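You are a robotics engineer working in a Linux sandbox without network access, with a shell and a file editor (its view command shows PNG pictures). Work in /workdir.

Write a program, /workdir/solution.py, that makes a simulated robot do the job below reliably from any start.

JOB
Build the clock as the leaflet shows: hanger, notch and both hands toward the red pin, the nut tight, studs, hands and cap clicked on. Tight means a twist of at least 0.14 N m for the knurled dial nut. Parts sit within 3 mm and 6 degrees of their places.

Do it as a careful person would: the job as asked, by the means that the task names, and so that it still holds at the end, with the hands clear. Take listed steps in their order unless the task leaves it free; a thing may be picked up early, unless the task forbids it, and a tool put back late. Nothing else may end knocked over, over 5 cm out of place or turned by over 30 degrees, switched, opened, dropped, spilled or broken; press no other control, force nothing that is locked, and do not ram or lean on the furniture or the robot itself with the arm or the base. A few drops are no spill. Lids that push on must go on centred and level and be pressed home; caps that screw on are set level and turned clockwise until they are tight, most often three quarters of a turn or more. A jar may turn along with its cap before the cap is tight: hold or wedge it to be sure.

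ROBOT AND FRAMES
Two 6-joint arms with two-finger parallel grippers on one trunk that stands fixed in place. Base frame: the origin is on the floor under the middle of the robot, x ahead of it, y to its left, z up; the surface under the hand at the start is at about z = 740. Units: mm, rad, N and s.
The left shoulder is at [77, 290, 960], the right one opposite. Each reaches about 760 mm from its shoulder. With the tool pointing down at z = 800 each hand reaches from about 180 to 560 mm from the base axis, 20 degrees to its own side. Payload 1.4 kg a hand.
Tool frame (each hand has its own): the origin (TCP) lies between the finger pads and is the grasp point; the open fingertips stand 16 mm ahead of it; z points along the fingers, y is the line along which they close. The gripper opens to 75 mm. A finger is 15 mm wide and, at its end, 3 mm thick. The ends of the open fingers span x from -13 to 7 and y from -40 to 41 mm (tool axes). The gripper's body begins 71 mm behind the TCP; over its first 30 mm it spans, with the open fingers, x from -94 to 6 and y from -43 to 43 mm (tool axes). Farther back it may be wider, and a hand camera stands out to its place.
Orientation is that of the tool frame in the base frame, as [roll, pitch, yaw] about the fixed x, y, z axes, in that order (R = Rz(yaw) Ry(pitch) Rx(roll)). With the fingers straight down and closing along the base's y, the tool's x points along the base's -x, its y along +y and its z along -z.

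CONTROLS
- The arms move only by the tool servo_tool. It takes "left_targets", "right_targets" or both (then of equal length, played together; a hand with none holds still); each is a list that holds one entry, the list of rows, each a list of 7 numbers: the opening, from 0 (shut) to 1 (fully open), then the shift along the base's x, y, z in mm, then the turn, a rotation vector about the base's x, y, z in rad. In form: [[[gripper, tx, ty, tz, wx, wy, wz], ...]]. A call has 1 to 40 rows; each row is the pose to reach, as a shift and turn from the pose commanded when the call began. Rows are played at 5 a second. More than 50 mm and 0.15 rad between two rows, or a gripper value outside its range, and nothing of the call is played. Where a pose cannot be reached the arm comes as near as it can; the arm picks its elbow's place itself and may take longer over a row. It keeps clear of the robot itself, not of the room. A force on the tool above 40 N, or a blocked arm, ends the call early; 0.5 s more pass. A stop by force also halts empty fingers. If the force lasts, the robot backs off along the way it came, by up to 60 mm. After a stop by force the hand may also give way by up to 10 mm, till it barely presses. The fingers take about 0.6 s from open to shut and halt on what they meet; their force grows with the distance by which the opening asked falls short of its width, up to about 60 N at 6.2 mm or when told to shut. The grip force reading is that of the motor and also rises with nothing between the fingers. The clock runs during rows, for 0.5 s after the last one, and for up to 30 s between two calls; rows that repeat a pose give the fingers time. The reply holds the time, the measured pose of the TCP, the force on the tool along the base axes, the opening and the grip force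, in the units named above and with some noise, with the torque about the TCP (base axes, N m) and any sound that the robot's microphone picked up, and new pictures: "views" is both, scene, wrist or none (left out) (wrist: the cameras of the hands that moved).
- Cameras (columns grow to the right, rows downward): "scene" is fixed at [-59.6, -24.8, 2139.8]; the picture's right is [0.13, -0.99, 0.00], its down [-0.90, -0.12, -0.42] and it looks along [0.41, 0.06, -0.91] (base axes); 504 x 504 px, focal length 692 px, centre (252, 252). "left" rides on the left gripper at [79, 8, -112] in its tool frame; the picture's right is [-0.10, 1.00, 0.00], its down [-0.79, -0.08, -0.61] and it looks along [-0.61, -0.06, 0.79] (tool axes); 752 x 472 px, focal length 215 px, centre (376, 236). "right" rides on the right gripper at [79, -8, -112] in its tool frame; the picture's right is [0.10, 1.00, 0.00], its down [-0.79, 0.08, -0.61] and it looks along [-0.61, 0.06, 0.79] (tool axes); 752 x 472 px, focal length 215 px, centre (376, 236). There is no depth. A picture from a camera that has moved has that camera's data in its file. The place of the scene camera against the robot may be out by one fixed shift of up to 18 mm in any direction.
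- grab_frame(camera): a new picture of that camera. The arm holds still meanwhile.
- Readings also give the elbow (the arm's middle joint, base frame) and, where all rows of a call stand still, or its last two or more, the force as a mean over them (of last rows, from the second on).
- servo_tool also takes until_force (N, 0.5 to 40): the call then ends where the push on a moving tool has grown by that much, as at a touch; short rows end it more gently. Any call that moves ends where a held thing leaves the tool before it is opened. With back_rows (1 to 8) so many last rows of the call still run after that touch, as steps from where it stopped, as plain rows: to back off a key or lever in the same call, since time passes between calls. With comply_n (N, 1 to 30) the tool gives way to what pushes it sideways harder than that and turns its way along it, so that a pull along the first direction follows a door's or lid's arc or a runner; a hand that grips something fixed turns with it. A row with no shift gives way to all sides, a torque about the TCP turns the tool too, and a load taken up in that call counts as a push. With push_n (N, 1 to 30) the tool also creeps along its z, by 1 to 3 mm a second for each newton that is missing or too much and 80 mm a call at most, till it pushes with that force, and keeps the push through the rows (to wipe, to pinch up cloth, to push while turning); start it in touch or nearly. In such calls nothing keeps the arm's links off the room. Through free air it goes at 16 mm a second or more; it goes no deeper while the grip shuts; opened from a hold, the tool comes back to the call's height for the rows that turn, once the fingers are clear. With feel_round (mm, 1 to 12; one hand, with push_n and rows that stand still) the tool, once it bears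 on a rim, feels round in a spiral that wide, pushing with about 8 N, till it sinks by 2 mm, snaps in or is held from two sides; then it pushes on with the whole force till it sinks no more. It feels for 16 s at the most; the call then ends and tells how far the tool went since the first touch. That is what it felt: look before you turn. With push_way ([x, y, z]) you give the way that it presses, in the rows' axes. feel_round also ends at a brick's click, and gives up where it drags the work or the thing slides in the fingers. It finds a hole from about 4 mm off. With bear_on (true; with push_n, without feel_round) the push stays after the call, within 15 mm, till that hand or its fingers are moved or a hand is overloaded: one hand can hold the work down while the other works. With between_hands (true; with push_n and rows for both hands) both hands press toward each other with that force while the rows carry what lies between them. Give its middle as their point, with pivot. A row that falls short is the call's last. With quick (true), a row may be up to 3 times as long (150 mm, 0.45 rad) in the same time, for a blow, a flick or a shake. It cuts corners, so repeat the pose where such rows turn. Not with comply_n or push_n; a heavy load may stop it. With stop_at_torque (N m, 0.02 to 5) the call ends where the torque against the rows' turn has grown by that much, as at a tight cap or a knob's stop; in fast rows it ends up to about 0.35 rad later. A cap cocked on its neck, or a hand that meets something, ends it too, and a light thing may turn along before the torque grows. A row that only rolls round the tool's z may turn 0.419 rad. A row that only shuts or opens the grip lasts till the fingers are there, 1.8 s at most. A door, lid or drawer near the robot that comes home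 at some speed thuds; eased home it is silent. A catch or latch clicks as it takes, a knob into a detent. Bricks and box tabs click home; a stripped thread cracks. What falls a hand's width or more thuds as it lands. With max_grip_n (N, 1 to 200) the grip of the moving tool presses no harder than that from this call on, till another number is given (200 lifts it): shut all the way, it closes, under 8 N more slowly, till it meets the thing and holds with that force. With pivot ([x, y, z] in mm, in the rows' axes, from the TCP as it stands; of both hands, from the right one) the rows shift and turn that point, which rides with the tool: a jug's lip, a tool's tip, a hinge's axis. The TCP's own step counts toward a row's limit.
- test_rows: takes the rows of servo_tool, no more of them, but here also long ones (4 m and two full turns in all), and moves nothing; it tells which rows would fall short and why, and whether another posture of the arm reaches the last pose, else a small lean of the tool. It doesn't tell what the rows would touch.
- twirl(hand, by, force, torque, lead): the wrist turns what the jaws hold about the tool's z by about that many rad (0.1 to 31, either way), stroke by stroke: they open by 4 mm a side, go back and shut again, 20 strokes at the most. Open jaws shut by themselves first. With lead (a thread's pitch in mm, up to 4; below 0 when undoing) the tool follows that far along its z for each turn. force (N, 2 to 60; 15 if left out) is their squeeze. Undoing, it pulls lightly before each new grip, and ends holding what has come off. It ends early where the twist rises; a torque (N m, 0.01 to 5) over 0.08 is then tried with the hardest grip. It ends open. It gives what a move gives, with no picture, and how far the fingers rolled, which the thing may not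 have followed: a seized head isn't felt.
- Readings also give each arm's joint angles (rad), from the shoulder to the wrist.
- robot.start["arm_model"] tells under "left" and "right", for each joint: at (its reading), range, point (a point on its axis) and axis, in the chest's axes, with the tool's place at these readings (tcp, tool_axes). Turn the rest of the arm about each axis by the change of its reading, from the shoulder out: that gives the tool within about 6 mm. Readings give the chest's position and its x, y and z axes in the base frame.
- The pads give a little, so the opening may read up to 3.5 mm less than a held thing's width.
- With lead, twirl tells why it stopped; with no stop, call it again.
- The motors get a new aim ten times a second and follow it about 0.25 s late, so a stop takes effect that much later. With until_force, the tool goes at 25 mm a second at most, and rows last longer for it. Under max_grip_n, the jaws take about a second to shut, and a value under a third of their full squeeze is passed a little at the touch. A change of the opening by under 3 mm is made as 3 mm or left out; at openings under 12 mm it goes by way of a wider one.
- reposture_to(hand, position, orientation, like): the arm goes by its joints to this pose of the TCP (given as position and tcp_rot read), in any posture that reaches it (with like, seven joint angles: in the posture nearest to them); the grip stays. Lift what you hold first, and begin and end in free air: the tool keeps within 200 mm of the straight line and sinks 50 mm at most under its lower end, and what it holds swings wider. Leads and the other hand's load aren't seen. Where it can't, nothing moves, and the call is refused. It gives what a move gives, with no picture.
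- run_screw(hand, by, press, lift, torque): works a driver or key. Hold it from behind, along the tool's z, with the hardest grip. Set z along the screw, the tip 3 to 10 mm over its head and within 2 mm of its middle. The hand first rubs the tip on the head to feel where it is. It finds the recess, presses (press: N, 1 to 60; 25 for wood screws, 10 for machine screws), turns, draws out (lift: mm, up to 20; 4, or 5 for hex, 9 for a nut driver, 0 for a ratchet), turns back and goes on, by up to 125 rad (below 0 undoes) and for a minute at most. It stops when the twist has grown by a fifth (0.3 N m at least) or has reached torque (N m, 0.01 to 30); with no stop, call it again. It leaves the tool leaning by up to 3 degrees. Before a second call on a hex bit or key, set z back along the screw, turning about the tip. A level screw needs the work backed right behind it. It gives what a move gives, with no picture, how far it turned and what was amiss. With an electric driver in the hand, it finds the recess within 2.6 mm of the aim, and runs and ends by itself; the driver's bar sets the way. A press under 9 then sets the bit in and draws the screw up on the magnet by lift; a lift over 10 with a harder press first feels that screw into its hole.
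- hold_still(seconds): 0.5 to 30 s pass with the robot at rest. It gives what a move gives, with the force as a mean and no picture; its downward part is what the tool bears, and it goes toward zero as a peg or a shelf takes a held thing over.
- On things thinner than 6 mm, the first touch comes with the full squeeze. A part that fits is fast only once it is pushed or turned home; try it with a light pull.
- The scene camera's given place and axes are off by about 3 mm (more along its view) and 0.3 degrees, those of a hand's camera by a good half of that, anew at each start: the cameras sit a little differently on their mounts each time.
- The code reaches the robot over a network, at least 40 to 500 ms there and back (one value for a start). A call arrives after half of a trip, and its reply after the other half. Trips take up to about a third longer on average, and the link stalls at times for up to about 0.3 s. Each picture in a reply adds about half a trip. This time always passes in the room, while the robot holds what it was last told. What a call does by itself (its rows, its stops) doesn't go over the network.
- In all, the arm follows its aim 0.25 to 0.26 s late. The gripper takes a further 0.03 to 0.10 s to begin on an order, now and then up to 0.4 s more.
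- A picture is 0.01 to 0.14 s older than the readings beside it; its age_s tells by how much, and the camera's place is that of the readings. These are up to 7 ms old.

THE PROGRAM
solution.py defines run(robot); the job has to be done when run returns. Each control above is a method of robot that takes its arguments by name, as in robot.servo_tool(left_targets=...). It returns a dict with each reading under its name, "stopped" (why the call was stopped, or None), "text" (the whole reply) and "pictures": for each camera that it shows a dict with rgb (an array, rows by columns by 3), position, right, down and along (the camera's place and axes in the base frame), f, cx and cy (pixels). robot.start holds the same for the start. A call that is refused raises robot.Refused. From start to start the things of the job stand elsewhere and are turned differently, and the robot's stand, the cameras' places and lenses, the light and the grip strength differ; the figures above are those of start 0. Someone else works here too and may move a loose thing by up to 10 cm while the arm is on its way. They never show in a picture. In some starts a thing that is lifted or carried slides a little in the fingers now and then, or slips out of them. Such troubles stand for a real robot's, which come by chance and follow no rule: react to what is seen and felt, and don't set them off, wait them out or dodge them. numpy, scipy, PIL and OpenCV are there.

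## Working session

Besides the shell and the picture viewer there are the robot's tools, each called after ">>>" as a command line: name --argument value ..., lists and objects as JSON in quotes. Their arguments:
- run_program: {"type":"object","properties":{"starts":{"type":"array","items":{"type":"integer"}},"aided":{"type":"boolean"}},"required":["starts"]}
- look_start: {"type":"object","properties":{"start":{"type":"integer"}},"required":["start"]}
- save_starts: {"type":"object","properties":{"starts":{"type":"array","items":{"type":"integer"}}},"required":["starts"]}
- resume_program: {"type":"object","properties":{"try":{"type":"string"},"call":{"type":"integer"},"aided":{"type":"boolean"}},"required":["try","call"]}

Start 0 reads:
time: 0.0
left_position: [303.8, 137.3, 979.5]
left_tcp_rot: [-3.133, 0.001, 3.138]
left_force: [-1.1, -0.8, 0.2]
left_torque: [-0.02, 0.03, -0.03]
left_opening: 75.0
left_finger_force: 0.0
left_joint angles: [0.511, 0.216, 0.0, 1.587, 1.333, 1.564, 0.508]
left_elbow: [126.8, 261.8, 1218.0]
right_position: [274.9, -442.7, 977.0]
right_tcp_rot: [-3.124, -0.005, 3.14]
right_force: [-0.2, -0.4, -0.3]
right_torque: [-0.04, 0.01, 0.02]
right_opening: 75.0
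right_finger_force: 0.0
right_joint angles: [-0.492, 0.086, 0.0, 1.749, 1.304, 1.588, -0.492]
right_elbow: [96.9, -320.2, 1222.9]
chest position: [-0.0, -0.0, 960.0]
chest axes: [[1.0, -0.0004, 0.0], [0.0004, 1.0, 0.0], [0.0, 0.0, 1.0]]
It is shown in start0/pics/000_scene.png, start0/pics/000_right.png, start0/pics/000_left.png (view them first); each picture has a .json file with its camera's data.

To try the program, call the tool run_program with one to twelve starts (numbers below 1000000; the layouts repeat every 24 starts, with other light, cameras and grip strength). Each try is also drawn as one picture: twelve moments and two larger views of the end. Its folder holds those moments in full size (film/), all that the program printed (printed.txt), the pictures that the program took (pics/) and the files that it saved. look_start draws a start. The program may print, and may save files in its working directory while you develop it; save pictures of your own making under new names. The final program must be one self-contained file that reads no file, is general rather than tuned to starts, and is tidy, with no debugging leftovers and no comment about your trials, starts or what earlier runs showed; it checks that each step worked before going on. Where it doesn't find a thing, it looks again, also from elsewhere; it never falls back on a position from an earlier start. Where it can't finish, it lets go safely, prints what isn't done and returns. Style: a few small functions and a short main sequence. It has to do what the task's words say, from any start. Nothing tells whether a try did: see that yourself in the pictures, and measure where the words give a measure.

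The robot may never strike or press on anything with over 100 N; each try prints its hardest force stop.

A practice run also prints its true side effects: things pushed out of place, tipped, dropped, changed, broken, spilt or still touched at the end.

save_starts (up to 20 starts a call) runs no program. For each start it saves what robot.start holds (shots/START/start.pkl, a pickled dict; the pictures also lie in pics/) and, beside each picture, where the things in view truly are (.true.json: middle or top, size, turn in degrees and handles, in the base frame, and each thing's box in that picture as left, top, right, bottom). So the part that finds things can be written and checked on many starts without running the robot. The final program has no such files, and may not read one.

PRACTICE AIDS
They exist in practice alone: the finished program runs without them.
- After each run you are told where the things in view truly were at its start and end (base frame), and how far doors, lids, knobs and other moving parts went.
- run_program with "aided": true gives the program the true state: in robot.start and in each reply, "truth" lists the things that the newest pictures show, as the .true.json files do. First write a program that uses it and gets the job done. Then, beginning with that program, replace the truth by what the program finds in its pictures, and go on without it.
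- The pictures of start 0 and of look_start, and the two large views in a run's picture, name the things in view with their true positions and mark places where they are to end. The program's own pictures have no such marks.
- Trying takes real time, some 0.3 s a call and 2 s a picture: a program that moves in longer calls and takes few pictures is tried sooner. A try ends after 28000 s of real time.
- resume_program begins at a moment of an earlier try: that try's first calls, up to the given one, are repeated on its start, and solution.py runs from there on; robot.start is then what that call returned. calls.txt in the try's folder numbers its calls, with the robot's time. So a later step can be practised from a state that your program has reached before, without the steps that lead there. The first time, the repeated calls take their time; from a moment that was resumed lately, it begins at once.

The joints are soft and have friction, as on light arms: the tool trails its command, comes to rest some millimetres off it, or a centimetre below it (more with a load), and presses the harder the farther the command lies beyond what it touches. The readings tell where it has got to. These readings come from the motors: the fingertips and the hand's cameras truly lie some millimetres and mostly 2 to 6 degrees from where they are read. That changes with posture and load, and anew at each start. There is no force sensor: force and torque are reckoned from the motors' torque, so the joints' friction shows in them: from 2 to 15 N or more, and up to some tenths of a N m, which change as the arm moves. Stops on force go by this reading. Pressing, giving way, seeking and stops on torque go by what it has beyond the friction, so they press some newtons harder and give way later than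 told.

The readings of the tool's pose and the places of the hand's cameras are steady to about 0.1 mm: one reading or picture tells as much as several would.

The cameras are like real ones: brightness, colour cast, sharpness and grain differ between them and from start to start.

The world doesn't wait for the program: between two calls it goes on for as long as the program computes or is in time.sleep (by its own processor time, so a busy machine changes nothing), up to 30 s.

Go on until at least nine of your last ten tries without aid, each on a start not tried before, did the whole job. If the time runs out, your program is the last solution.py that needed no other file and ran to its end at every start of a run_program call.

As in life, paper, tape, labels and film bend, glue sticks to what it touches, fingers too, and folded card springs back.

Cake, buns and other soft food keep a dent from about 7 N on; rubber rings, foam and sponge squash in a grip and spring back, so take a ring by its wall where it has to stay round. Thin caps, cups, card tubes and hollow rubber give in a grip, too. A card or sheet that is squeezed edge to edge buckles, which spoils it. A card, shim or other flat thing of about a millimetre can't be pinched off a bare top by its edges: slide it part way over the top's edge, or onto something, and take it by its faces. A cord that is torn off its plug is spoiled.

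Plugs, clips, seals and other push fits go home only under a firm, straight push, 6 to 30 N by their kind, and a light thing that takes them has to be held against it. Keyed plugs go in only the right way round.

```bash
cd /workdir && ls -laR . | head -50 && cat start0/pics/*.json
```

```text
.:
total 16
drwxr-xr-x  4 agent agent 4096 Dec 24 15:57 .
drwxr-xr-x 22 root  root  4096 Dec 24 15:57 ..
drwxr-xr-x  2 agent agent 4096 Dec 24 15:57 pics
drwxr-xr-x  3 agent agent 4096 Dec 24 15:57 start0

./pics:
total 8
drwxr-xr-x 2 agent agent 4096 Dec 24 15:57 .
drwxr-xr-x 4 agent agent 4096 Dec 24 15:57 ..

./start0:
total 12
drwxr-xr-x 3 agent agent 4096 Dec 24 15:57 .
drwxr-xr-x 4 agent agent 4096 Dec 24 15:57 ..
drwxr-xr-x 2 agent agent 4096 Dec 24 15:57 pics

./start0/pics:
total 1244
drwxr-xr-x 2 agent agent   4096 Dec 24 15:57 .
drwxr-xr-x 3 agent agent   4096 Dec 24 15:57 ..
-rw-r--r-- 1 agent agent    194 Jan  1  1970 000_left.json
-rw-r--r-- 1 agent agent 478098 Jan  1  1970 000_left.png
-rw-r--r-- 1 agent agent    197 Jan  1  1970 000_right.json
-rw-r--r-- 1 agent agent 431149 Jan  1  1970 000_right.png
-rw-r--r-- 1 agent agent    195 Jan  1  1970 000_scene.json
-rw-r--r-- 1 agent agent 337799 Jan  1  1970 000_scene.png
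{"position": [224.3, 146.3, 1092.1], "right": [0.0996, 0.995, -0.0076], "down": [0.786, -0.0739, 0.6137], "along": [0.61, -0.0671, -0.7895], "f": 215.2, "cx": 376.0, "cy": 236.0, "age_s": 0.031}{"position": [195.9, -448.7, 1089.7], "right": [-0.0975, 0.9951, -0.0162], "down": [0.791, 0.0874, 0.6056], "along": [0.6041, 0.0462, -0.7956], "f": 215.2, "cx": 376.0, "cy": 236.0, "age_s": 0.025}{"position": [-59.6, -24.8, 2139.8], "right": [0.1348, -0.9909, 0.0], "down": [-0.9013, -0.1226, -0.4155], "along": [0.4117, 0.056, -0.9096], "f": 692.4, "cx": 252.0, "cy": 252.0, "age_s": 0.037}
```

View /workdir/start0/pics/000_scene.png

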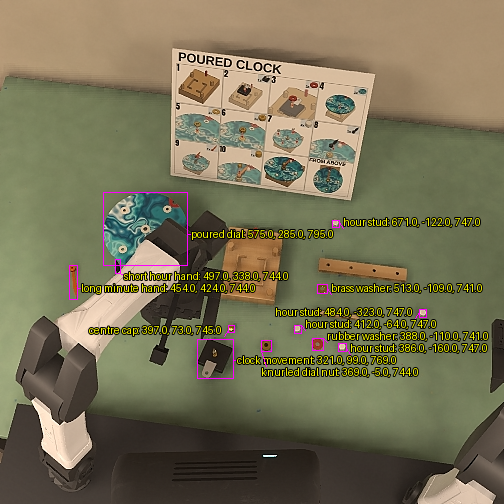

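View /workdir/start0/pics/000_right.png

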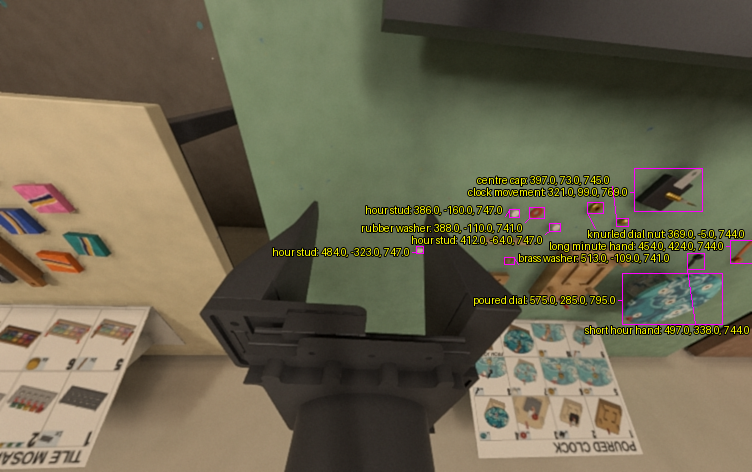

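View /workdir/start0/pics/000_left.png

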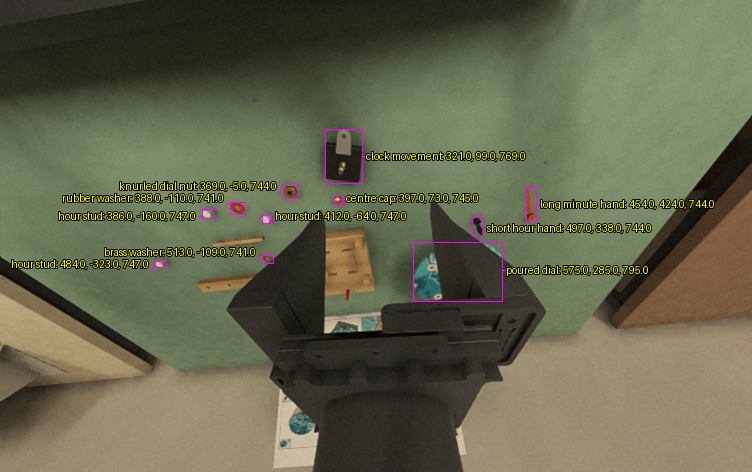

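>>> save_starts --starts '[0,1,2,3,4,5,6,7,8,9,10,11]'

```text
shots/0: start.pkl, pics/000_scene.true.json, pics/000_right.true.json, pics/000_left.true.json
shots/1: start.pkl, pics/000_scene.true.json, pics/000_right.true.json, pics/000_left.true.json
shots/2: start.pkl, pics/000_scene.true.json, pics/000_right.true.json, pics/000_left.true.json
shots/3: start.pkl, pics/000_scene.true.json, pics/000_right.true.json, pics/000_left.true.json
shots/4: start.pkl, pics/000_scene.true.json, pics/000_right.true.json, pics/000_left.true.json
shots/5: start.pkl, pics/000_scene.true.json, pics/000_right.true.json, pics/000_left.true.json
shots/6: start.pkl, pics/000_scene.true.json, pics/000_right.true.json, pics/000_left.true.json
shots/7: start.pkl, pics/000_scene.true.json, pics/000_right.true.json, pics/000_left.true.json
shots/8: start.pkl, pics/000_scene.true.json, pics/000_right.true.json, pics/000_left.true.json
shots/9: start.pkl, pics/000_scene.true.json, pics/000_right.true.json, pics/000_left.true.json
shots/10: start.pkl, pics/000_scene.true.json, pics/000_right.true.json, pics/000_left.true.json
shots/11: start.pkl, pics/000_scene.true.json, pics/000_right.true.json, pics/000_left.true.json
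```

```bash
cd /workdir && nproc && free -g && python3 -c "import numpy, scipy, cv2, PIL; print(numpy.__version__, scipy.__version__, cv2.__version__, PIL.__version__)"; python3 --version; pip list 2>/dev/null
```

```text
2
               total        used        free      shared  buff/cache   available
Mem:               3           0           3           0           0           3
Swap:              0           0           0
2.3.5 1.16.1 4.12.0 12.3.0
Python 3.13.15
```

```bash
cd /workdir && ls -R shots/0 && cat shots/0/pics/000_scene.true.json && python3 -c "
import pickle
s=pickle.load(open('shots/0/start.pkl','rb'))
for k,v in s.items():
    if k=='pictures':
        for c,p in v.items(): print(c,{a:(b if a!='rgb' else b.shape) for a,b in p.items()})
    else: print(k,':',v)
"
```

```text
shots/0:
pics
start.pkl

shots/0/pics:
000_left.json
000_left.png
000_left.true.json
000_right.json
000_right.png
000_right.true.json
000_scene.json
000_scene.png
000_scene.true.json
{"time_s": 0.0, "things": [{"name": "clock movement", "centre": [321.0, 99.0, 769.0], "size": [56.0, 78.0, 58.0], "yaw": 75.0, "tilt": 0, "foot_top_z": [740.0, 798.0], "box": [197, 339, 233, 378]}, {"name": "poured dial", "centre": [575.0, 285.0, 795.0], "size": [180.0, 179.0, 6.0], "yaw": -125.0, "tilt": 0, "foot_top_z": [792.0, 798.0], "box": [103, 192, 187, 265]}, {"name": "rubber washer", "centre": [388.0, -110.0, 741.0], "size": [24.0, 24.0, 3.0], "yaw": 148.0, "tilt": 0, "foot_top_z": [740.0, 743.0], "box": [312, 338, 323, 350]}, {"name": "brass washer", "centre": [513.0, -109.0, 741.0], "size": [22.0, 22.0, 2.0], "yaw": 163.0, "tilt": 0, "foot_top_z": [740.0, 742.0], "box": [317, 284, 327, 293]}, {"name": "knurled dial nut", "centre": [369.0, -5.0, 744.0], "size": [21.0, 21.0, 9.0], "yaw":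 168.0, "tilt": 0, "foot_top_z": [740.0, 749.0], "box": [261, 340, 271, 351]}, {"name": "hour stud", "centre": [484.0, -323.0, 747.0], "size": [14.0, 14.0, 14.0], "yaw": 104.0, "tilt": 0, "foot_top_z": [740.0, 754.0], "box": [419, 309, 426, 317]}, {"name": "hour stud", "centre": [671.0, -122.0, 747.0], "size": [14.0, 14.0, 14.0], "yaw": 149.0, "tilt": 0, "foot_top_z": [740.0, 754.0], "box": [332, 220, 339, 227]}, {"name": "hour stud", "centre": [386.0, -160.0, 747.0], "size": [14.0, 14.0, 14.0], "yaw": 162.0, "tilt": 0, "foot_top_z": [740.0, 754.0], "box": [338, 343, 346, 351]}, {"name": "hour stud", "centre": [412.0, -64.0, 747.0], "size": [14.0, 14.0, 14.0], "yaw": 130.0, "tilt": 0, "foot_top_z": [740.0, 754.0], "box": [294, 325, 301, 333]}, {"name": "short hour hand", "centre": [497.0, 338.0, 744.0], "size": [14.0, 53.0, 8.0], "yaw": -66.0, "tilt": 0, "foot_top_z": [740.0, 748.0], "box": [115, 259, 120, 273]}, {"name": "long minute hand", "centre": [454.0, 424.0, 744.0], "size": [14.0, 79.0, 8.0], "yaw": 110.0, "tilt": 0, "foot_top_z": [740.0, 748.0], "box": [69, 265, 77, 299]}, {"name": "centre cap", "centre": [397.0, 73.0, 745.0], "size": [13.0, 13.0, 11.0], "yaw": -75.0, "tilt": 0, "foot_top_z": [740.0, 751.0], "box": [228, 325, 234, 332]}]}stopped : None
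text : time: 0.0
left_position: [303.8, 137.3, 979.5]
left_tcp_rot: [-3.133, 0.001, 3.138]
left_force: [-1.1, -0.8, 0.2]
left_torque: [-0.02, 0.03, -0.03]
left_opening: 75.0
left_finger_force: 0.0
left_joint angles: [0.511, 0.216, 0.0, 1.587, 1.333, 1.564, 0.508]
left_elbow: [126.8, 261.8, 1218.0]
right_position: [274.9, -442.7, 977.0]
right_tcp_rot: [-3.124, -0.005, 3.14]
right_force: [-0.2, -0.4, -0.3]
right_torque: [-0.04, 0.01, 0.02]
right_opening: 75.0
right_finger_force: 0.0
right_joint angles: [-0.492, 0.086, 0.0, 1.749, 1.304, 1.588, -0.492]
right_elbow: [96.9, -320.2, 1222.9]
chest position: [-0.0, -0.0, 960.0]
chest axes: [[1.0, -0.0004, 0.0], [0.0004, 1.0, 0.0], [0.0, 0.0, 1.0]]
time : 0.0
left_position : [303.8, 137.3, 979.5]
left_tcp_rot : [-3.133, 0.001, 3.138]
left_force : [-1.1, -0.8, 0.2]
left_torque : [-0.02, 0.03, -0.03]
left_opening : 75.0
left_finger_force : 0.0
left_joint angles : [0.511, 0.216, 0.0, 1.587, 1.333, 1.564, 0.508]
left_elbow : [126.8, 261.8, 1218.0]
right_position : [274.9, -442.7, 977.0]
right_tcp_rot : [-3.124, -0.005, 3.14]
right_force : [-0.2, -0.4, -0.3]
right_torque : [-0.04, 0.01, 0.02]
right_opening : 75.0
right_finger_force : 0.0
right_joint angles : [-0.492, 0.086, 0.0, 1.749, 1.304, 1.588, -0.492]
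right_elbow : [96.9, -320.2, 1222.9]
chest position : [-0.0, -0.0, 960.0]
chest axes : [[1.0, -0.0004, 0.0], [0.0004, 1.0, 0.0], [0.0, 0.0, 1.0]]
scene {'position': array([ -59.6,  -24.8, 2139.8]), 'right': array([ 0.1348, -0.9909,  0.    ]), 'down': array([-0.9013, -0.1226, -0.4155]), 'along': array([ 0.4117,  0.056 , -0.9096]), 'f': 692.4, 'cx': 252.0, 'cy': 252.0, 'age_s': 0.037, 'rgb': (504, 504, 3)}
right {'position': array([ 195.9, -448.7, 1089.7]), 'right': array([-0.0975,  0.9951, -0.0162]), 'down': array([0.791 , 0.0874, 0.6056]), 'along': array([ 0.6041,  0.0462, -0.7956]), 'f': 215.2, 'cx': 376.0, 'cy': 236.0, 'age_s': 0.025, 'rgb': (472, 752, 3)}
left {'position': array([ 224.3,  146.3, 1092.1]), 'right': array([ 0.0996,  0.995 , -0.0076]), 'down': array([ 0.786 , -0.0739,  0.6137]), 'along': array([ 0.61  , -0.0671, -0.7895]), 'f': 215.2, 'cx': 376.0, 'cy': 236.0, 'age_s': 0.031, 'rgb': (472, 752, 3)}
arm_model : {'left': {'at': [0.51156, 0.21677, 0.0, 1.58581, 1.33308, 1.56451, 0.50841], 'range': [[-2.58309, 3.01942], [-1.53589, 2.05949], [0.0, 0.0], [0.03491, 3.05433], [-1.53589, 1.53589], [0.03491, 3.10669], [-2.05949, 2.05949]], 'point': [[60.0, 300.0, -40.9], [77.4, 290.2, 0.0], [77.4, 290.2, 0.0], [126.9, 262.4, 257.8], [346.9, 138.9, 259.9], [381.7, 119.4, 186.2], [347.3, 138.4, 150.6]], 'axis': [[0.0, 0.0, -1.0], [0.4896, 0.872, 0.0], [0.0, 0.0, 0.0], [0.4896, 0.872, 0.0], [0.4896, 0.872, 0.0], [0.8719, -0.4896, 0.006], [-0.0021, 0.0084, 1.0]], 'slides': [False, False, False, False, False, False, False], 'tcp': [303.6, 137.5, 19.6], 'tool_axes': [[-1.0, 0.0033, -0.0021], [0.0033, 1.0, -0.0084], [0.0021, -0.0084, -1.0]]}, 'right': {'at': [-0.49253, 0.08604, 0.0, 1.74795, 1.30411, 1.58877, -0.49183], 'range': [[-2.58309, 3.01942], [-1.53589, 2.05949],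 [0.0, 0.0], [0.03491, 3.05433], [-1.53589, 1.53589], [0.03491, 3.10669], [-2.05949, 2.05949]], 'point': [[60.0, -300.0, -40.9], [77.6, -309.4, 0.0], [77.6, -309.4, 0.0], [97.6, -320.2, 263.0], [319.8, -439.4, 257.2], [354.8, -458.2, 183.3], [319.8, -440.2, 147.9]], 'axis': [[0.0, 0.0, 1.0], [0.4728, 0.8811, 0.0], [0.0, 0.0, 0.0], [0.4728, 0.8811, 0.0], [0.4728, 0.8811, 0.0], [-0.8811, 0.4728, -0.0034], [-0.0055, -0.0174, -0.9998]], 'slides': [False, False, False, False, False, False, False], 'tcp': [275.1, -442.4, 17.2], 'tool_axes': [[-1.0, 0.0008, 0.0055], [0.0007, 0.9998, -0.0174], [-0.0055, -0.0174, -0.9998]]}}
```

>>> save_starts --starts '[12,13,14,15,16,17,18,19,20,21,22,23]'

```text
shots/12: start.pkl, pics/000_scene.true.json, pics/000_right.true.json, pics/000_left.true.json
shots/13: start.pkl, pics/000_scene.true.json, pics/000_right.true.json, pics/000_left.true.json
shots/14: start.pkl, pics/000_scene.true.json, pics/000_right.true.json, pics/000_left.true.json
shots/15: start.pkl, pics/000_scene.true.json, pics/000_right.true.json, pics/000_left.true.json
shots/16: start.pkl, pics/000_scene.true.json, pics/000_right.true.json, pics/000_left.true.json
shots/17: start.pkl, pics/000_scene.true.json, pics/000_right.true.json, pics/000_left.true.json
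shots/18: start.pkl, pics/000_scene.true.json, pics/000_right.true.json, pics/000_left.true.json
shots/19: start.pkl, pics/000_scene.true.json, pics/000_right.true.json, pics/000_left.true.json
shots/20: start.pkl, pics/000_scene.true.json, pics/000_right.true.json, pics/000_left.true.json
shots/21: start.pkl, pics/000_scene.true.json, pics/000_right.true.json, pics/000_left.true.json
shots/22: start.pkl, pics/000_scene.true.json, pics/000_right.true.json, pics/000_left.true.json
shots/23: start.pkl, pics/000_scene.true.json, pics/000_right.true.json, pics/000_left.true.json
```

```bash
cd /workdir && mkdir -p w && python3 -c "
import pickle, numpy as np, cv2
from PIL import Image
ims=[]
for i in range(24):
    s=pickle.load(open(f'shots/{i}/start.pkl','rb'))
    ims.append(s['scene']['rgb'])
for k in range(4):
    m=np.vstack([np.hstack(ims[k*6+r*3:k*6+r*3+3]) for r in range(2)])
    Image.fromarray(m).save(f'w/scenes{k}.png')
im=Image.fromarray(ims[0][40:210,160:390]).resize((230*6,170*6),Image.LANCZOS); im.save('w/leaf.png')
"
```

```text
Traceback (most recent call last):
  File "<string>", line 7, in <module>
    ims.append(s['scene']['rgb'])
               ~^^^^^^^^^
KeyError: 'scene'
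```

View /workdir/w/leaf.png

```text
The path /workdir/w/leaf.png does not exist. Please provide a valid path.
```

View /workdir/w/scenes0.png

```text
The path /workdir/w/scenes0.png does not exist. Please provide a valid path.
```

```bash
cd /workdir && python3 -c "
import pickle, numpy as np, cv2
from PIL import Image
ims=[]
for i in range(24):
    s=pickle.load(open(f'shots/{i}/start.pkl','rb'))
    ims.append(s['pictures']['scene']['rgb'])
for k in range(4):
    m=np.vstack([np.hstack(ims[k*6+r*3:k*6+r*3+3]) for r in range(2)])
    Image.fromarray(m).save(f'w/scenes{k}.png')
im=Image.fromarray(ims[0][40:210,160:390]).resize((230*6,170*6),Image.LANCZOS); im.save('w/leaf.png')
"
```

```text
(no output)
```

View /workdir/w/leaf.png

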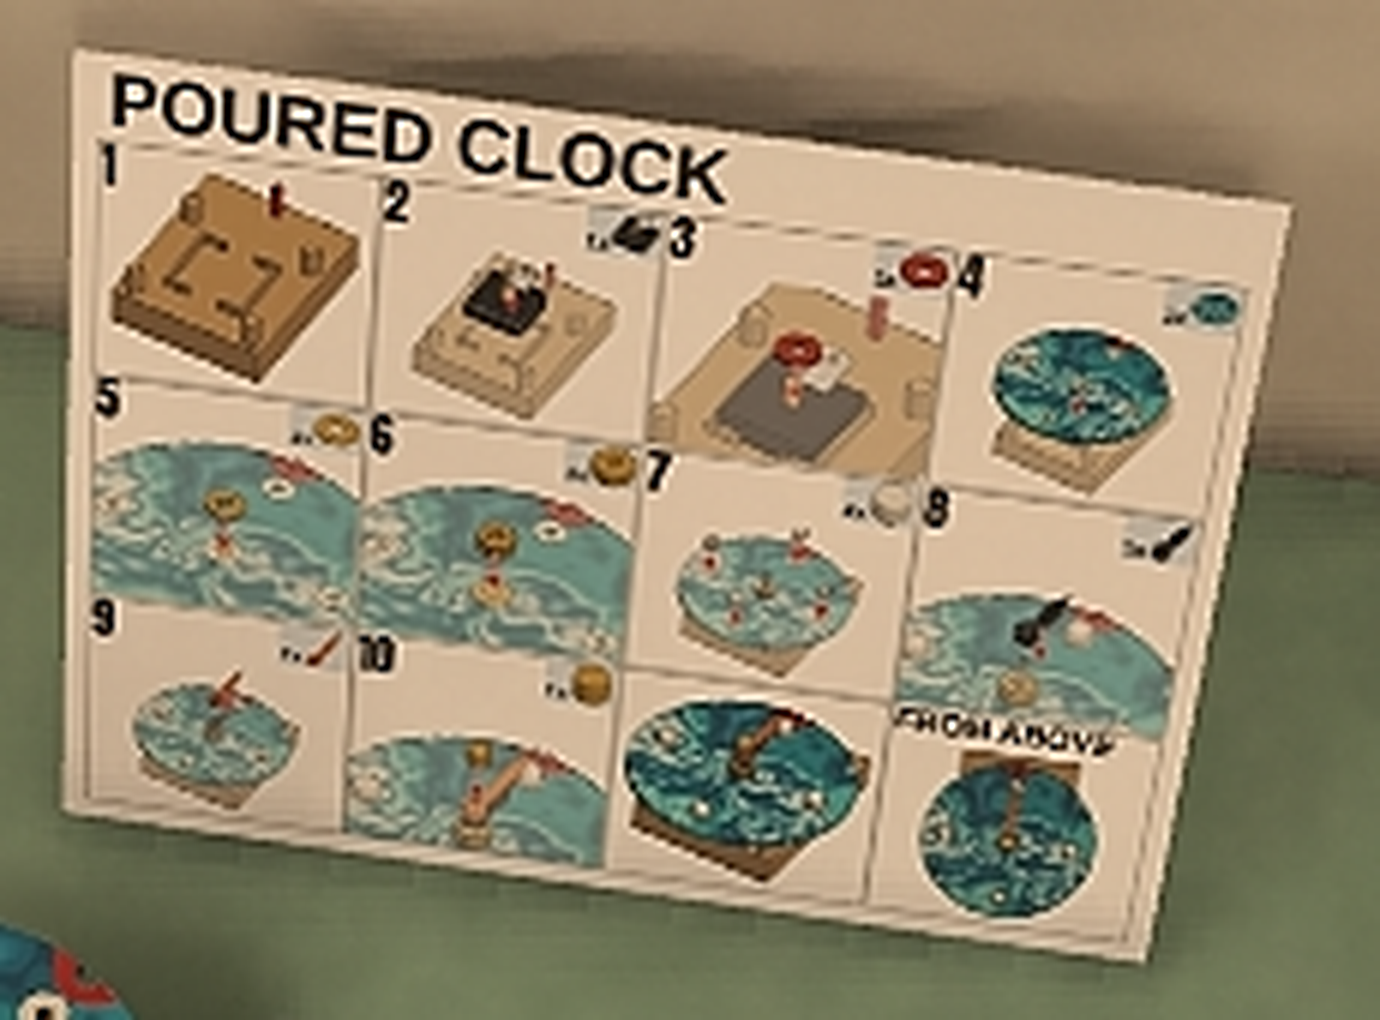

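View /workdir/w/scenes0.png

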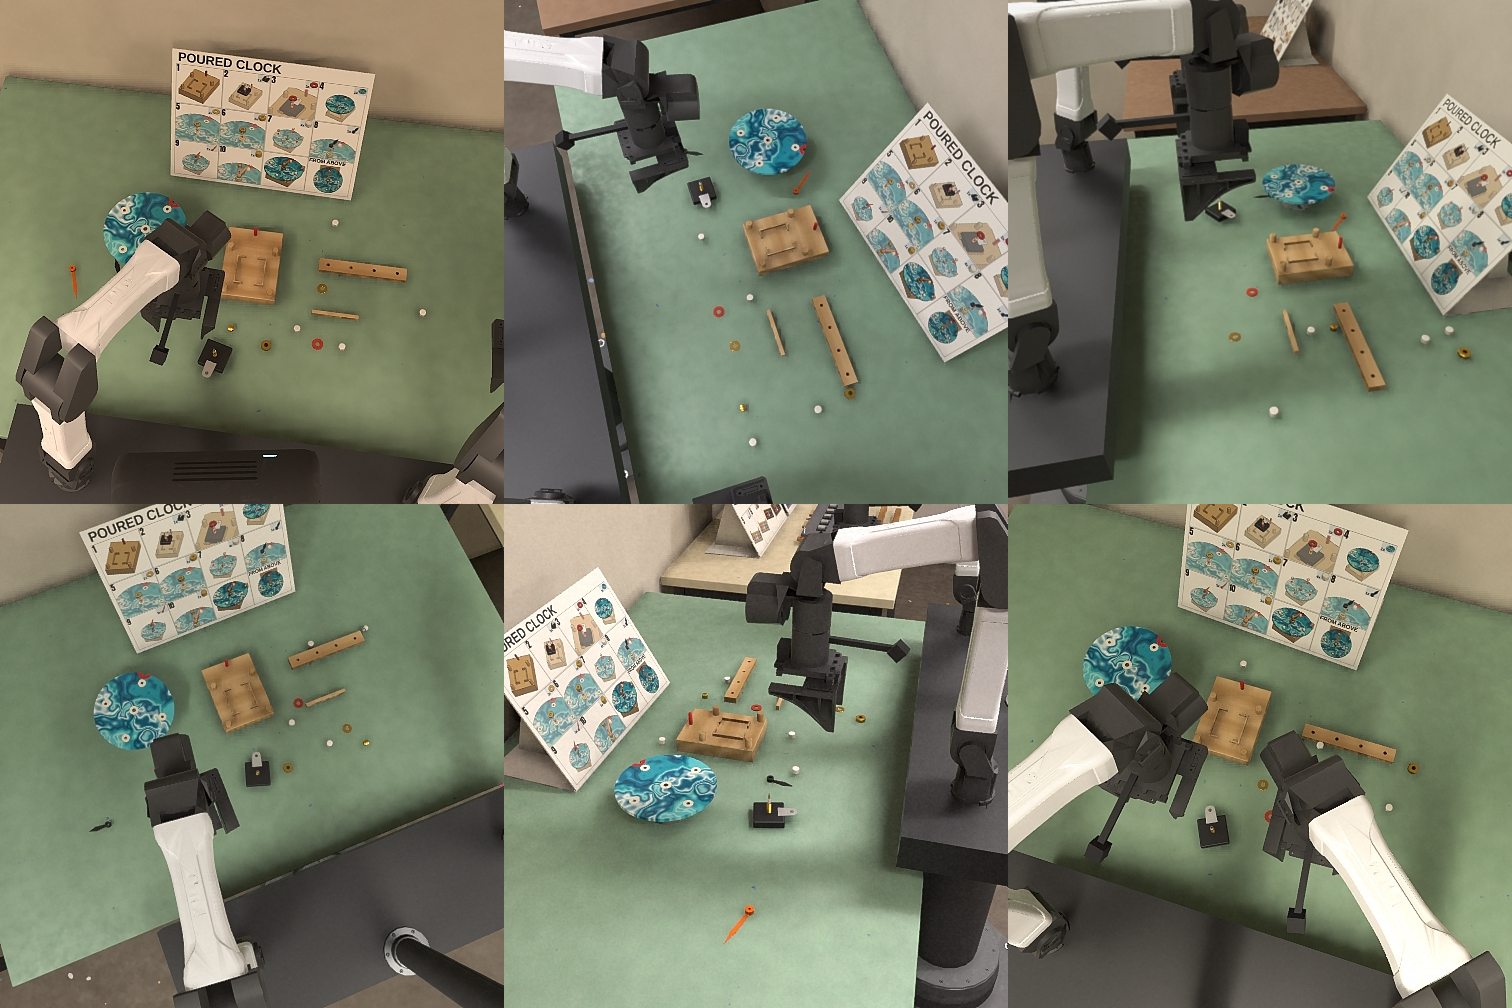

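View /workdir/w/scenes1.png

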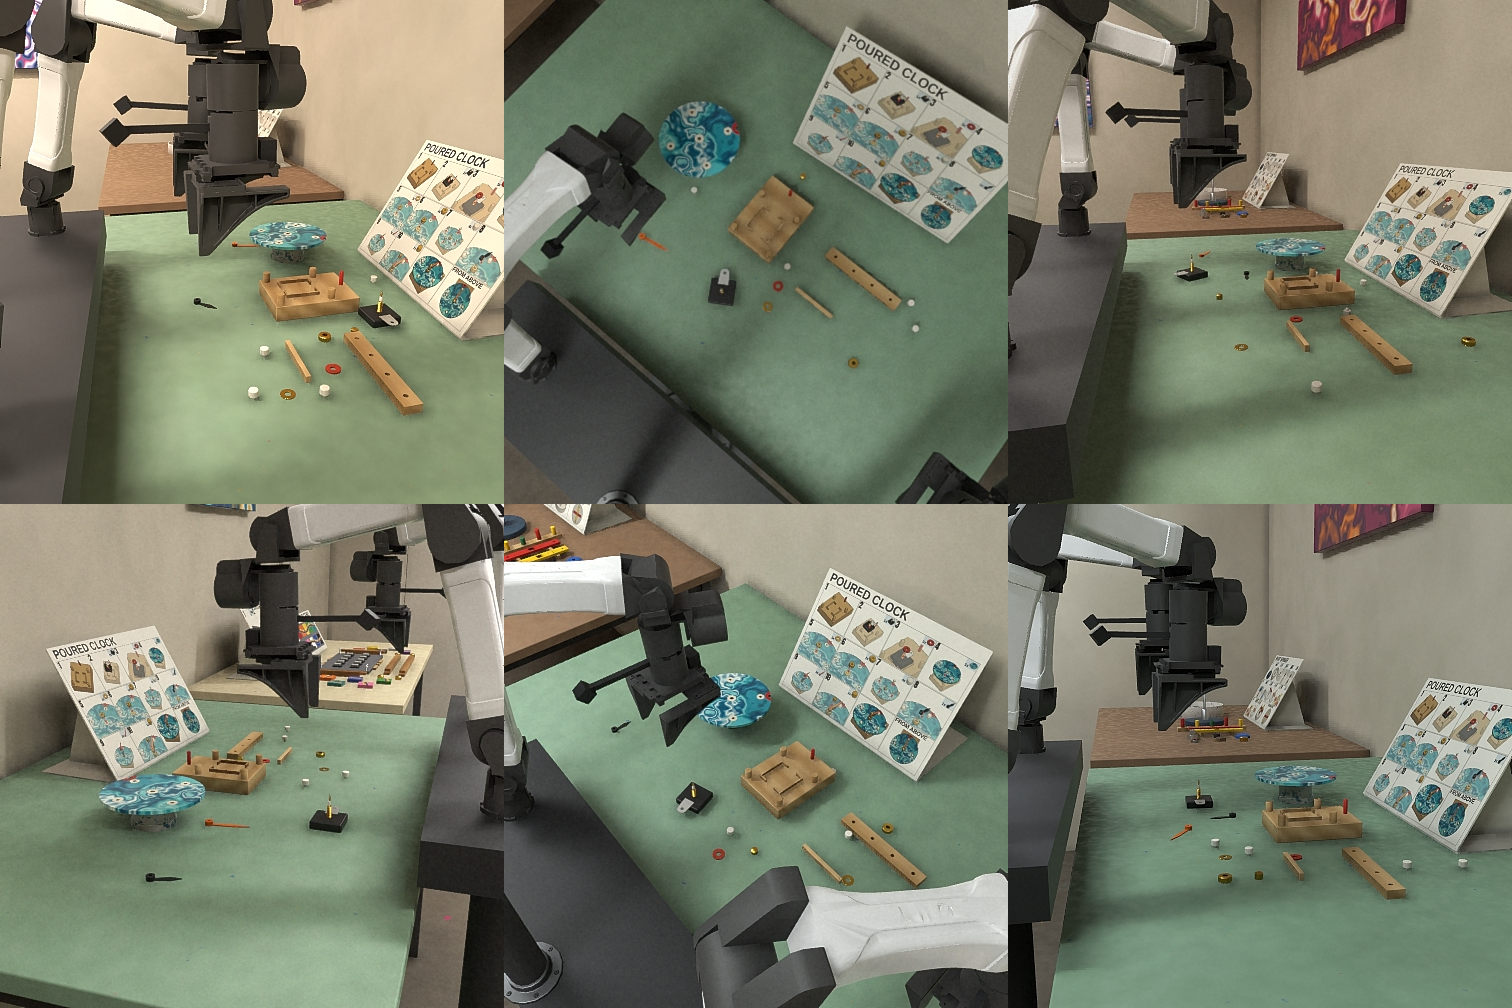

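```bash
cd /workdir && python3 -c "
import pickle, numpy as np, json
np.set_printoptions(precision=1,suppress=True,linewidth=200)
for i in range(24):
    s=pickle.load(open(f'shots/{i}/start.pkl','rb'))
    T={}
    for c in ['scene','left','right']:
        for t in json.load(open(f'shots/{i}/pics/000_{c}.true.json'))['things']:
            T[(t['name'],tuple(t['centre']))]=t
    print(i,'L',s['left_position'],'R',s['right_position'],'cam',s['pictures']['scene']['position'],s['pictures']['scene']['f'],s['pictures']['left']['f'],s['pictures']['right']['f'], s['chest position'], s['chest axes'][0])
    print('    ', ' '.join('%s(%d,%d,%d|%d)'%(''.join(w[:3] for w in k[0].split()[-2:]),*k[1],t['yaw']) for k,t in sorted(T.items())))
"
```

```text
0 L [303.8, 137.3, 979.5] R [274.9, -442.7, 977.0] cam [ -59.6  -24.8 2139.8] 692.4 215.2 215.2 [-0.0, -0.0, 960.0] [1.0, -0.0004, 0.0]
     brawas(513,-109,741|163) cencap(397,73,745|-75) clomov(321,99,769|75) houstu(386,-160,747|162) houstu(412,-64,747|130) houstu(484,-323,747|104) houstu(671,-122,747|149) dianut(369,-5,744|168) minhan(454,424,744|110) poudia(575,285,795|-125) rubwas(388,-110,741|148) houhan(497,338,744|-66)
1 L [325.5, 222.6, 979.5] R [296.3, -401.6, 976.9] cam [ 389.1 -337.6 1803.7] 517.5 215.2 215.2 [-0.0, 0.1, 960.1] [1.0, -0.0004, 0.0]
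     brawas(417,-90,741|150) cencap(397,-214,745|-32) clomov(448,269,769|-179) houstu(396,-280,747|159) houstu(415,165,747|-145) houstu(477,-3,747|-29) houstu(536,-261,747|-98) dianut(607,-251,744|29) minhan(681,236,744|-49) poudia(625,335,795|-125) rubwas(405,-10,741|-151) houhan(454,391,744|-115)
2 L [299.1, 146.6, 1016.8] R [298.0, -149.5, 1027.7] cam [ 296.9 -750.8 1406.5] 473.0 215.2 215.2 [-0.2, -0.2, 960.0] [1.0, -0.0004, 0.0]
     brawas(354,-180,741|-173) cencap(537,-195,745|151) clomov(382,207,769|-147) houstu(392,-348,747|-153) houstu(492,-200,747|-72) houstu(687,-255,747|-155) houstu(739,-244,747|-104) dianut(743,-293,744|-12) minhan(645,122,744|137) poudia(575,235,795|-125) rubwas(405,-72,741|-155) houhan(494,274,744|88)
3 L [287.6, 272.7, 1002.1] R [294.8, -404.5, 977.3] cam [ 241.1  220.8 1843.2] 481.4 215.2 215.2 [0.2, -0.1, 959.8] [1.0, -0.0004, 0.0]
     brawas(418,-109,741|-153) cencap(370,-135,745|-70) clomov(405,124,769|-108) houstu(399,-54,747|101) houstu(478,8,747|132) houstu(631,-250,747|27) houstu(643,-111,747|-4) dianut(382,57,744|97) minhan(465,330,744|-59) poudia(625,335,795|-125) rubwas(518,-27,741|-171) houhan(415,502,744|-2)
4 L [292.8, 300.6, 979.1] R [303.5, -388.2, 975.6] cam [ 186.9 1224.1 1574.9] 692.4 215.2 215.2 [-0.0, -0.2, 960.0] [1.0, -0.0004, 0.0]
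     brawas(322,-77,741|-164) cencap(626,-52,745|-165) clomov(382,310,769|104) houstu(372,174,747|173) houstu(403,59,747|-85) houstu(595,-126,747|37) houstu(656,144,747|-102) dianut(272,-45,744|158) minhan(382,562,744|-18) poudia(575,335,795|-125) rubwas(502,-37,741|-145) houhan(395,209,744|81)
5 L [283.2, 179.4, 1004.4] R [268.9, -57.2, 979.0] cam [ 148.6  -26.4 1802.3] 543.0 215.2 215.2 [0.0, 0.0, 959.9] [1.0, 0.0, 0.0]
     brawas(431,50,741|167) cencap(494,-6,745|-36) clomov(322,118,769|-63) houstu(459,-198,747|-167) houstu(543,-36,747|-160) houstu(544,18,747|69) houstu(672,169,747|5) dianut(553,-227,744|55) minhan(467,442,744|-132) poudia(575,385,795|-125) rubwas(375,17,741|154) houhan(431,227,744|173)
6 L [308.4, 128.0, 979.5] R [307.3, -131.0, 979.4] cam [ 229.9 -684.  1170.3] 482.2 215.2 215.2 [-0.1, 0.1, 959.8] [1.0, -0.0004, 0.0]
     brawas(418,-158,741|179) cencap(578,-30,745|38) clomov(643,-6,769|-177) houstu(370,-154,747|-128) houstu(412,-58,747|148) houstu(466,-173,747|-9) houstu(706,150,747|137) dianut(522,-35,744|-119) minhan(500,428,744|-103) poudia(575,335,795|-125) rubwas(502,-119,741|-165) houhan(348,133,744|-134)
7 L [344.3, 325.3, 979.3] R [302.3, -386.4, 976.4] cam [ 325.8  -14.7 1891.8] 520.2 215.2 215.2 [0.0, -0.0, 959.9] [1.0, -0.0004, 0.0]
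     brawas(435,33,741|-174) cencap(720,158,745|-119) clomov(406,136,769|-59) houstu(531,54,747|118) houstu(535,329,747|70) houstu(599,-244,747|29) houstu(638,-205,747|172) dianut(457,-185,744|122) minhan(385,319,744|-170) poudia(625,385,795|-125) rubwas(485,44,741|152) houhan(444,472,744|148)
8 L [282.3, 277.7, 979.1] R [271.1, -29.4, 979.2] cam [ 236.1 -747.  1062.3] 444.9 215.2 215.2 [0.1, 0.0, 960.1] [1.0, -0.0004, 0.0]
     brawas(358,-102,741|-174) cencap(358,131,745|-179) clomov(307,294,769|119) houstu(428,-254,747|146) houstu(581,-10,747|-54) houstu(606,230,747|-103) houstu(690,143,747|59) dianut(720,-173,744|84) minhan(376,522,744|-29) poudia(575,335,795|-125) rubwas(478,-13,741|147) houhan(446,272,744|169)
9 L [349.0, 248.9, 978.3] R [283.0, -430.7, 976.3] cam [ 124.1 1216.  1216.3] 678.8 215.2 215.2 [0.1, 0.2, 960.1] [1.0, 0.0, 0.0]
     brawas(403,-139,741|160) cencap(594,-138,745|132) clomov(332,143,769|178) houstu(350,-98,747|12) houstu(417,-23,747|118) houstu(541,-318,747|-81) houstu(558,-406,747|-37) dianut(432,-229,744|-174) minhan(498,210,744|98) poudia(625,235,795|-125) rubwas(542,-152,741|-174) houhan(519,421,744|110)
10 L [290.8, 164.7, 1021.0] R [286.3, -431.5, 978.2] cam [  -9.6 -446.2 1672. ] 569.9 215.2 215.2 [0.1, -0.2, 959.9] [1.0, -0.0004, 0.0]
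     brawas(470,-145,741|168) cencap(376,12,745|37) clomov(352,184,769|108) houstu(367,74,747|62) houstu(533,-246,747|66) houstu(538,-78,747|-140) dianut(611,-115,744|-21) minhan(585,465,744|-71) poudia(575,335,795|-125) rubwas(320,51,741|178) houhan(357,471,744|-87)
11 L [292.6, 164.8, 1005.2] R [309.9, -126.7, 978.8] cam [  238.1 -1149.7  1115.2] 666.8 215.2 215.2 [-0.0, 0.1, 960.0] [1.0, -0.0004, 0.0]
     brawas(410,-115,741|-169) cencap(444,-218,745|-72) clomov(409,219,769|177) houstu(402,-60,747|4) houstu(450,-113,747|-137) houstu(679,-231,747|175) houstu(767,-245,747|55) dianut(392,-218,744|98) minhan(350,28,744|147) poudia(625,235,795|-125) rubwas(522,-140,741|-173) houhan(445,122,744|94)
12 L [316.5, 112.9, 979.2] R [293.7, -161.1, 979.2] cam [  33.4   94.9 1783.2] 579.2 215.2 215.2 [0.0, 0.1, 959.9] [1.0, -0.0004, 0.0]
     brawas(450,-209,741|163) cencap(551,-51,745|175) clomov(249,102,769|-137) houstu(362,-230,747|136) houstu(431,-38,747|44) houstu(535,-59,746|58) houstu(611,-173,747|-159) dianut(521,-116,744|-163) minhan(492,181,744|-61) poudia(575,285,795|-125) rubwas(484,-56,741|170) houhan(364,-35,744|-52)
13 L [283.7, 305.9, 1030.6] R [309.1, -375.4, 976.3] cam [ 286.8   21.1 1915.9] 590.9 215.2 215.2 [0.0, -0.1, 959.9] [1.0, -0.0004, 0.0]
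     brawas(401,-68,741|151) cencap(516,-95,745|46) clomov(265,294,769|178) houstu(397,-116,747|-39) houstu(435,52,747|161) houstu(509,226,747|48) houstu(597,-189,747|20) dianut(327,-77,744|-45) minhan(317,407,744|2) poudia(575,385,795|-125) rubwas(337,58,741|165) houhan(349,252,744|151)
14 L [305.4, 251.9, 979.1] R [289.8, -417.0, 975.8] cam [ 301.8  -51.5 1868.1] 429.8 215.2 215.2 [-0.1, -0.1, 960.0] [1.0, -0.0004, 0.0]
     brawas(358,-59,741|149) cencap(526,-100,745|176) clomov(338,260,769|-107) houstu(341,-113,747|-153) houstu(405,-68,747|-164) houstu(631,-278,747|-173) dianut(638,-219,744|126) minhan(315,335,744|68) poudia(575,285,795|-125) rubwas(404,-25,741|-169) houhan(474,511,744|151)
15 L [286.7, 173.9, 1017.2] R [275.9, -440.3, 1000.0] cam [ 121.3  -30.1 1843.5] 457.6 215.2 215.2 [-0.1, 0.0, 960.1] [1.0, -0.0004, 0.0]
     brawas(378,-166,741|147) cencap(397,-270,745|-66) clomov(313,246,769|69) houstu(242,-227,747|85) houstu(437,70,747|11) houstu(533,-55,747|-18) dianut(470,-239,744|98) minhan(382,4,744|107) poudia(575,285,795|-125) rubwas(474,-78,741|179) houhan(537,185,744|-63)
16 L [304.5, 139.9, 978.7] R [301.9, -142.3, 979.2] cam [ 199.9 -794.  1075.5] 520.8 215.2 215.2 [0.0, -0.1, 960.0] [1.0, -0.0004, 0.0]
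     brawas(424,-52,741|-160) cencap(351,-191,745|-110) clomov(369,248,769|149) houstu(400,-168,747|168) houstu(482,-345,747|82) houstu(604,-321,747|-158) houstu(667,-101,747|132) dianut(355,-86,744|39) minhan(466,465,744|-6) poudia(575,285,795|-125) rubwas(422,-108,741|-177) houhan(438,170,744|-6)
17 L [301.9, 255.1, 1008.8] R [294.7, -407.0, 977.4] cam [ 182.8 -218.2 1818.1] 649.5 215.2 215.2 [0.1, -0.1, 959.8] [1.0, -0.0004, 0.0]
     brawas(412,-97,741|180) cencap(668,118,745|7) clomov(361,345,769|90) houstu(390,35,747|-157) houstu(533,-74,747|0) houstu(611,-84,747|157) houstu(642,-117,747|5) dianut(341,-50,744|104) minhan(228,320,744|151) poudia(575,335,795|-125) rubwas(336,36,741|163) houhan(462,328,744|93)
18 L [307.2, 251.1, 1030.0] R [263.0, -76.1, 979.1] cam [  326.6 -1131.7  1187.9] 692.4 215.2 215.2 [0.0, 0.2, 960.0] [1.0, -0.0004, 0.0]
     brawas(508,44,741|-161) cencap(435,126,745|-179) clomov(346,300,769|-166) houstu(378,-89,747|52) houstu(408,220,747|14) houstu(572,-245,747|-135) houstu(590,10,747|118) dianut(364,-187,744|-75) minhan(502,495,744|62) poudia(575,385,795|-125) rubwas(384,28,741|-157) houhan(628,307,744|61)
19 L [325.2, 222.1, 979.2] R [296.8, -406.3, 976.3] cam [ 278.9   -8.9 1911. ] 536.1 215.2 215.2 [0.0, -0.0, 960.1] [1.0, -0.0004, 0.0]
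     brawas(411,-37,741|144) cencap(739,-190,745|-33) clomov(362,230,769|-40) houstu(396,-202,747|74) houstu(482,-152,747|-148) houstu(581,16,747|-65) houstu(632,269,747|-139) dianut(447,103,744|-92) minhan(468,247,744|99) poudia(625,385,795|-125) rubwas(404,82,741|-168) houhan(499,446,744|-71)
20 L [339.8, 203.3, 979.2] R [275.7, -441.8, 1006.1] cam [ 285.9 -215.5 1860. ] 577.9 215.2 215.2 [-0.1, -0.1, 960.0] [1.0, -0.0004, 0.0]
     brawas(563,-4,741|150) cencap(732,56,745|145) clomov(396,105,769|92) houstu(426,-118,756|154) houstu(456,-35,747|-61) houstu(540,-174,747|26) houstu(636,242,747|109) dianut(419,-113,744|-165) minhan(388,196,744|-106) poudia(625,335,795|-125) rubwas(493,16,741|169) houhan(509,242,744|-84)
21 L [306.9, 132.8, 1008.1] R [257.5, -465.9, 977.5] cam [   68.9 -1256.7  1140.7] 692.4 215.2 215.2 [0.1, -0.1, 960.1] [1.0, -0.0004, 0.0]
     brawas(398,-190,741|-176) clomov(379,105,769|4) houstu(339,-247,747|-154) houstu(520,-163,747|4) houstu(558,-183,747|2) houstu(682,-386,747|121) dianut(456,-379,744|86) minhan(481,100,744|-103) poudia(575,185,795|-125) rubwas(513,-240,741|175) houhan(539,305,744|-97)
22 L [269.9, 49.9, 979.7] R [324.0, -225.8, 979.3] cam [ 179.8  699.6 1215.9] 547.1 215.2 215.2 [0.0, 0.1, 959.9] [1.0, -0.0004, 0.0]
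     brawas(471,-363,741|177) cencap(344,-545,745|-58) clomov(303,119,769|70) houstu(283,-362,747|-93) houstu(438,-36,747|149) houstu(643,-248,747|76) houstu(649,-286,747|-114) dianut(389,-119,744|21) minhan(424,65,744|-68) poudia(575,85,795|-125) rubwas(455,-250,741|-146) houhan(567,170,744|-94)
23 L [274.1, 282.8, 978.8] R [271.9, -21.6, 979.0] cam [ 197.3  221.4 1817.8] 522.1 215.2 215.2 [-0.0, 0.1, 960.2] [1.0, -0.0004, 0.0]
     brawas(373,58,741|-156) cencap(390,3,745|-59) clomov(418,145,769|-5) houstu(531,-36,747|-117) houstu(569,38,747|60) houstu(575,77,747|145) houstu(680,125,747|-116) dianut(319,206,744|64) minhan(501,286,744|-165) poudia(575,385,795|-125) rubwas(468,44,741|164) houhan(279,472,744|-16)
```

View /workdir/w/scenes3.png

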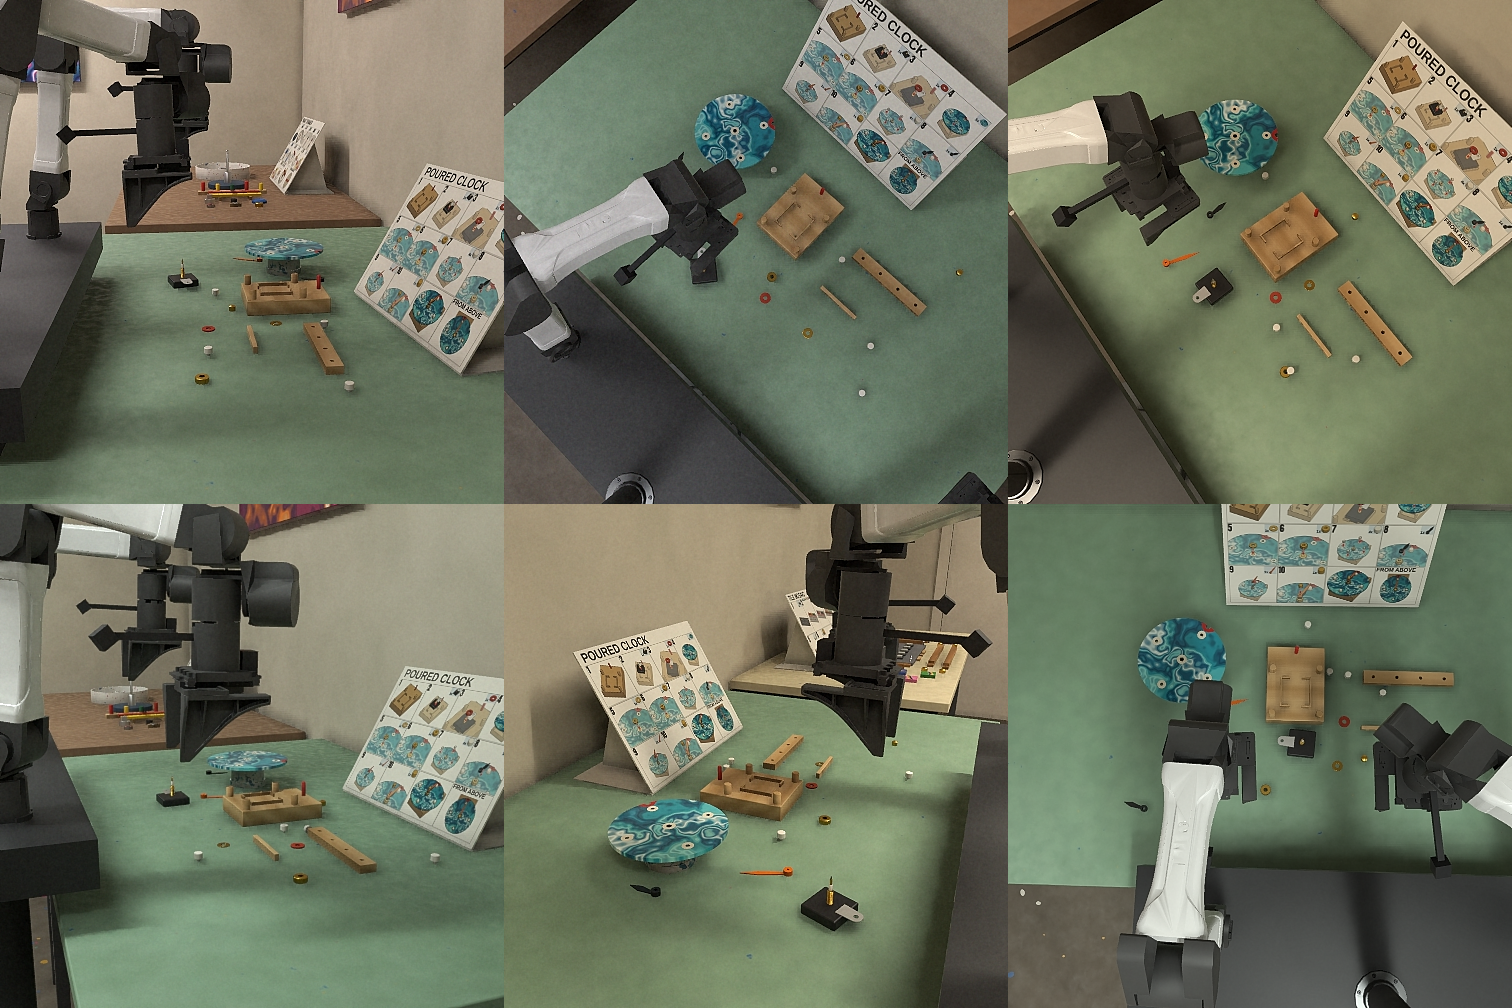

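>>> look_start --start 20

```text
time: 0.0
left_position: [339.8, 203.3, 979.2]
left_tcp_rot: [3.138, 0.005, 3.14]
left_force: [-0.2, 0.4, 0.2]
left_torque: [0.0, 0.01, 0.02]
left_opening: 75.1
left_finger_force: 0.0
left_joint angles: [0.291, 0.248, 0.0, 1.548, 1.342, 1.574, 0.29]
left_elbow: [140.9, 275.0, 1216.2]
right_position: [275.7, -441.8, 1006.1]
right_tcp_rot: [-3.121, -0.006, 3.14]
right_force: [0.2, 0.2, -0.7]
right_torque: [-0.01, 0.01, -0.01]
right_opening: 75.1
right_finger_force: 0.1
right_joint angles: [-0.487, 0.089, 0.0, 1.63, 1.417, 1.592, -0.487]
right_elbow: [98.0, -320.0, 1223.0]
chest position: [-0.1, -0.1, 960.0]
chest axes: [[1.0, -0.0004, 0.0], [0.0004, 1.0, 0.0], [0.0, 0.0, 1.0]]
pictures: runs/003_start20/pics/000_scene.png, runs/003_start20/pics/000_right.png, runs/003_start20/pics/000_left.png
```

```bash
cd /workdir && python3 -c "
from PIL import Image
im=Image.open('runs/003_start20/pics/000_scene.png'); print(im.size); im.resize((1008,1008),Image.LANCZOS).save('w/a.png')
"; ls -R runs | head -30
```

```text
(504, 504)
runs:
003_start20

runs/003_start20:
pics

runs/003_start20/pics:
000_left.json
000_left.png
000_right.json
000_right.png
000_scene.json
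000_scene.png
```

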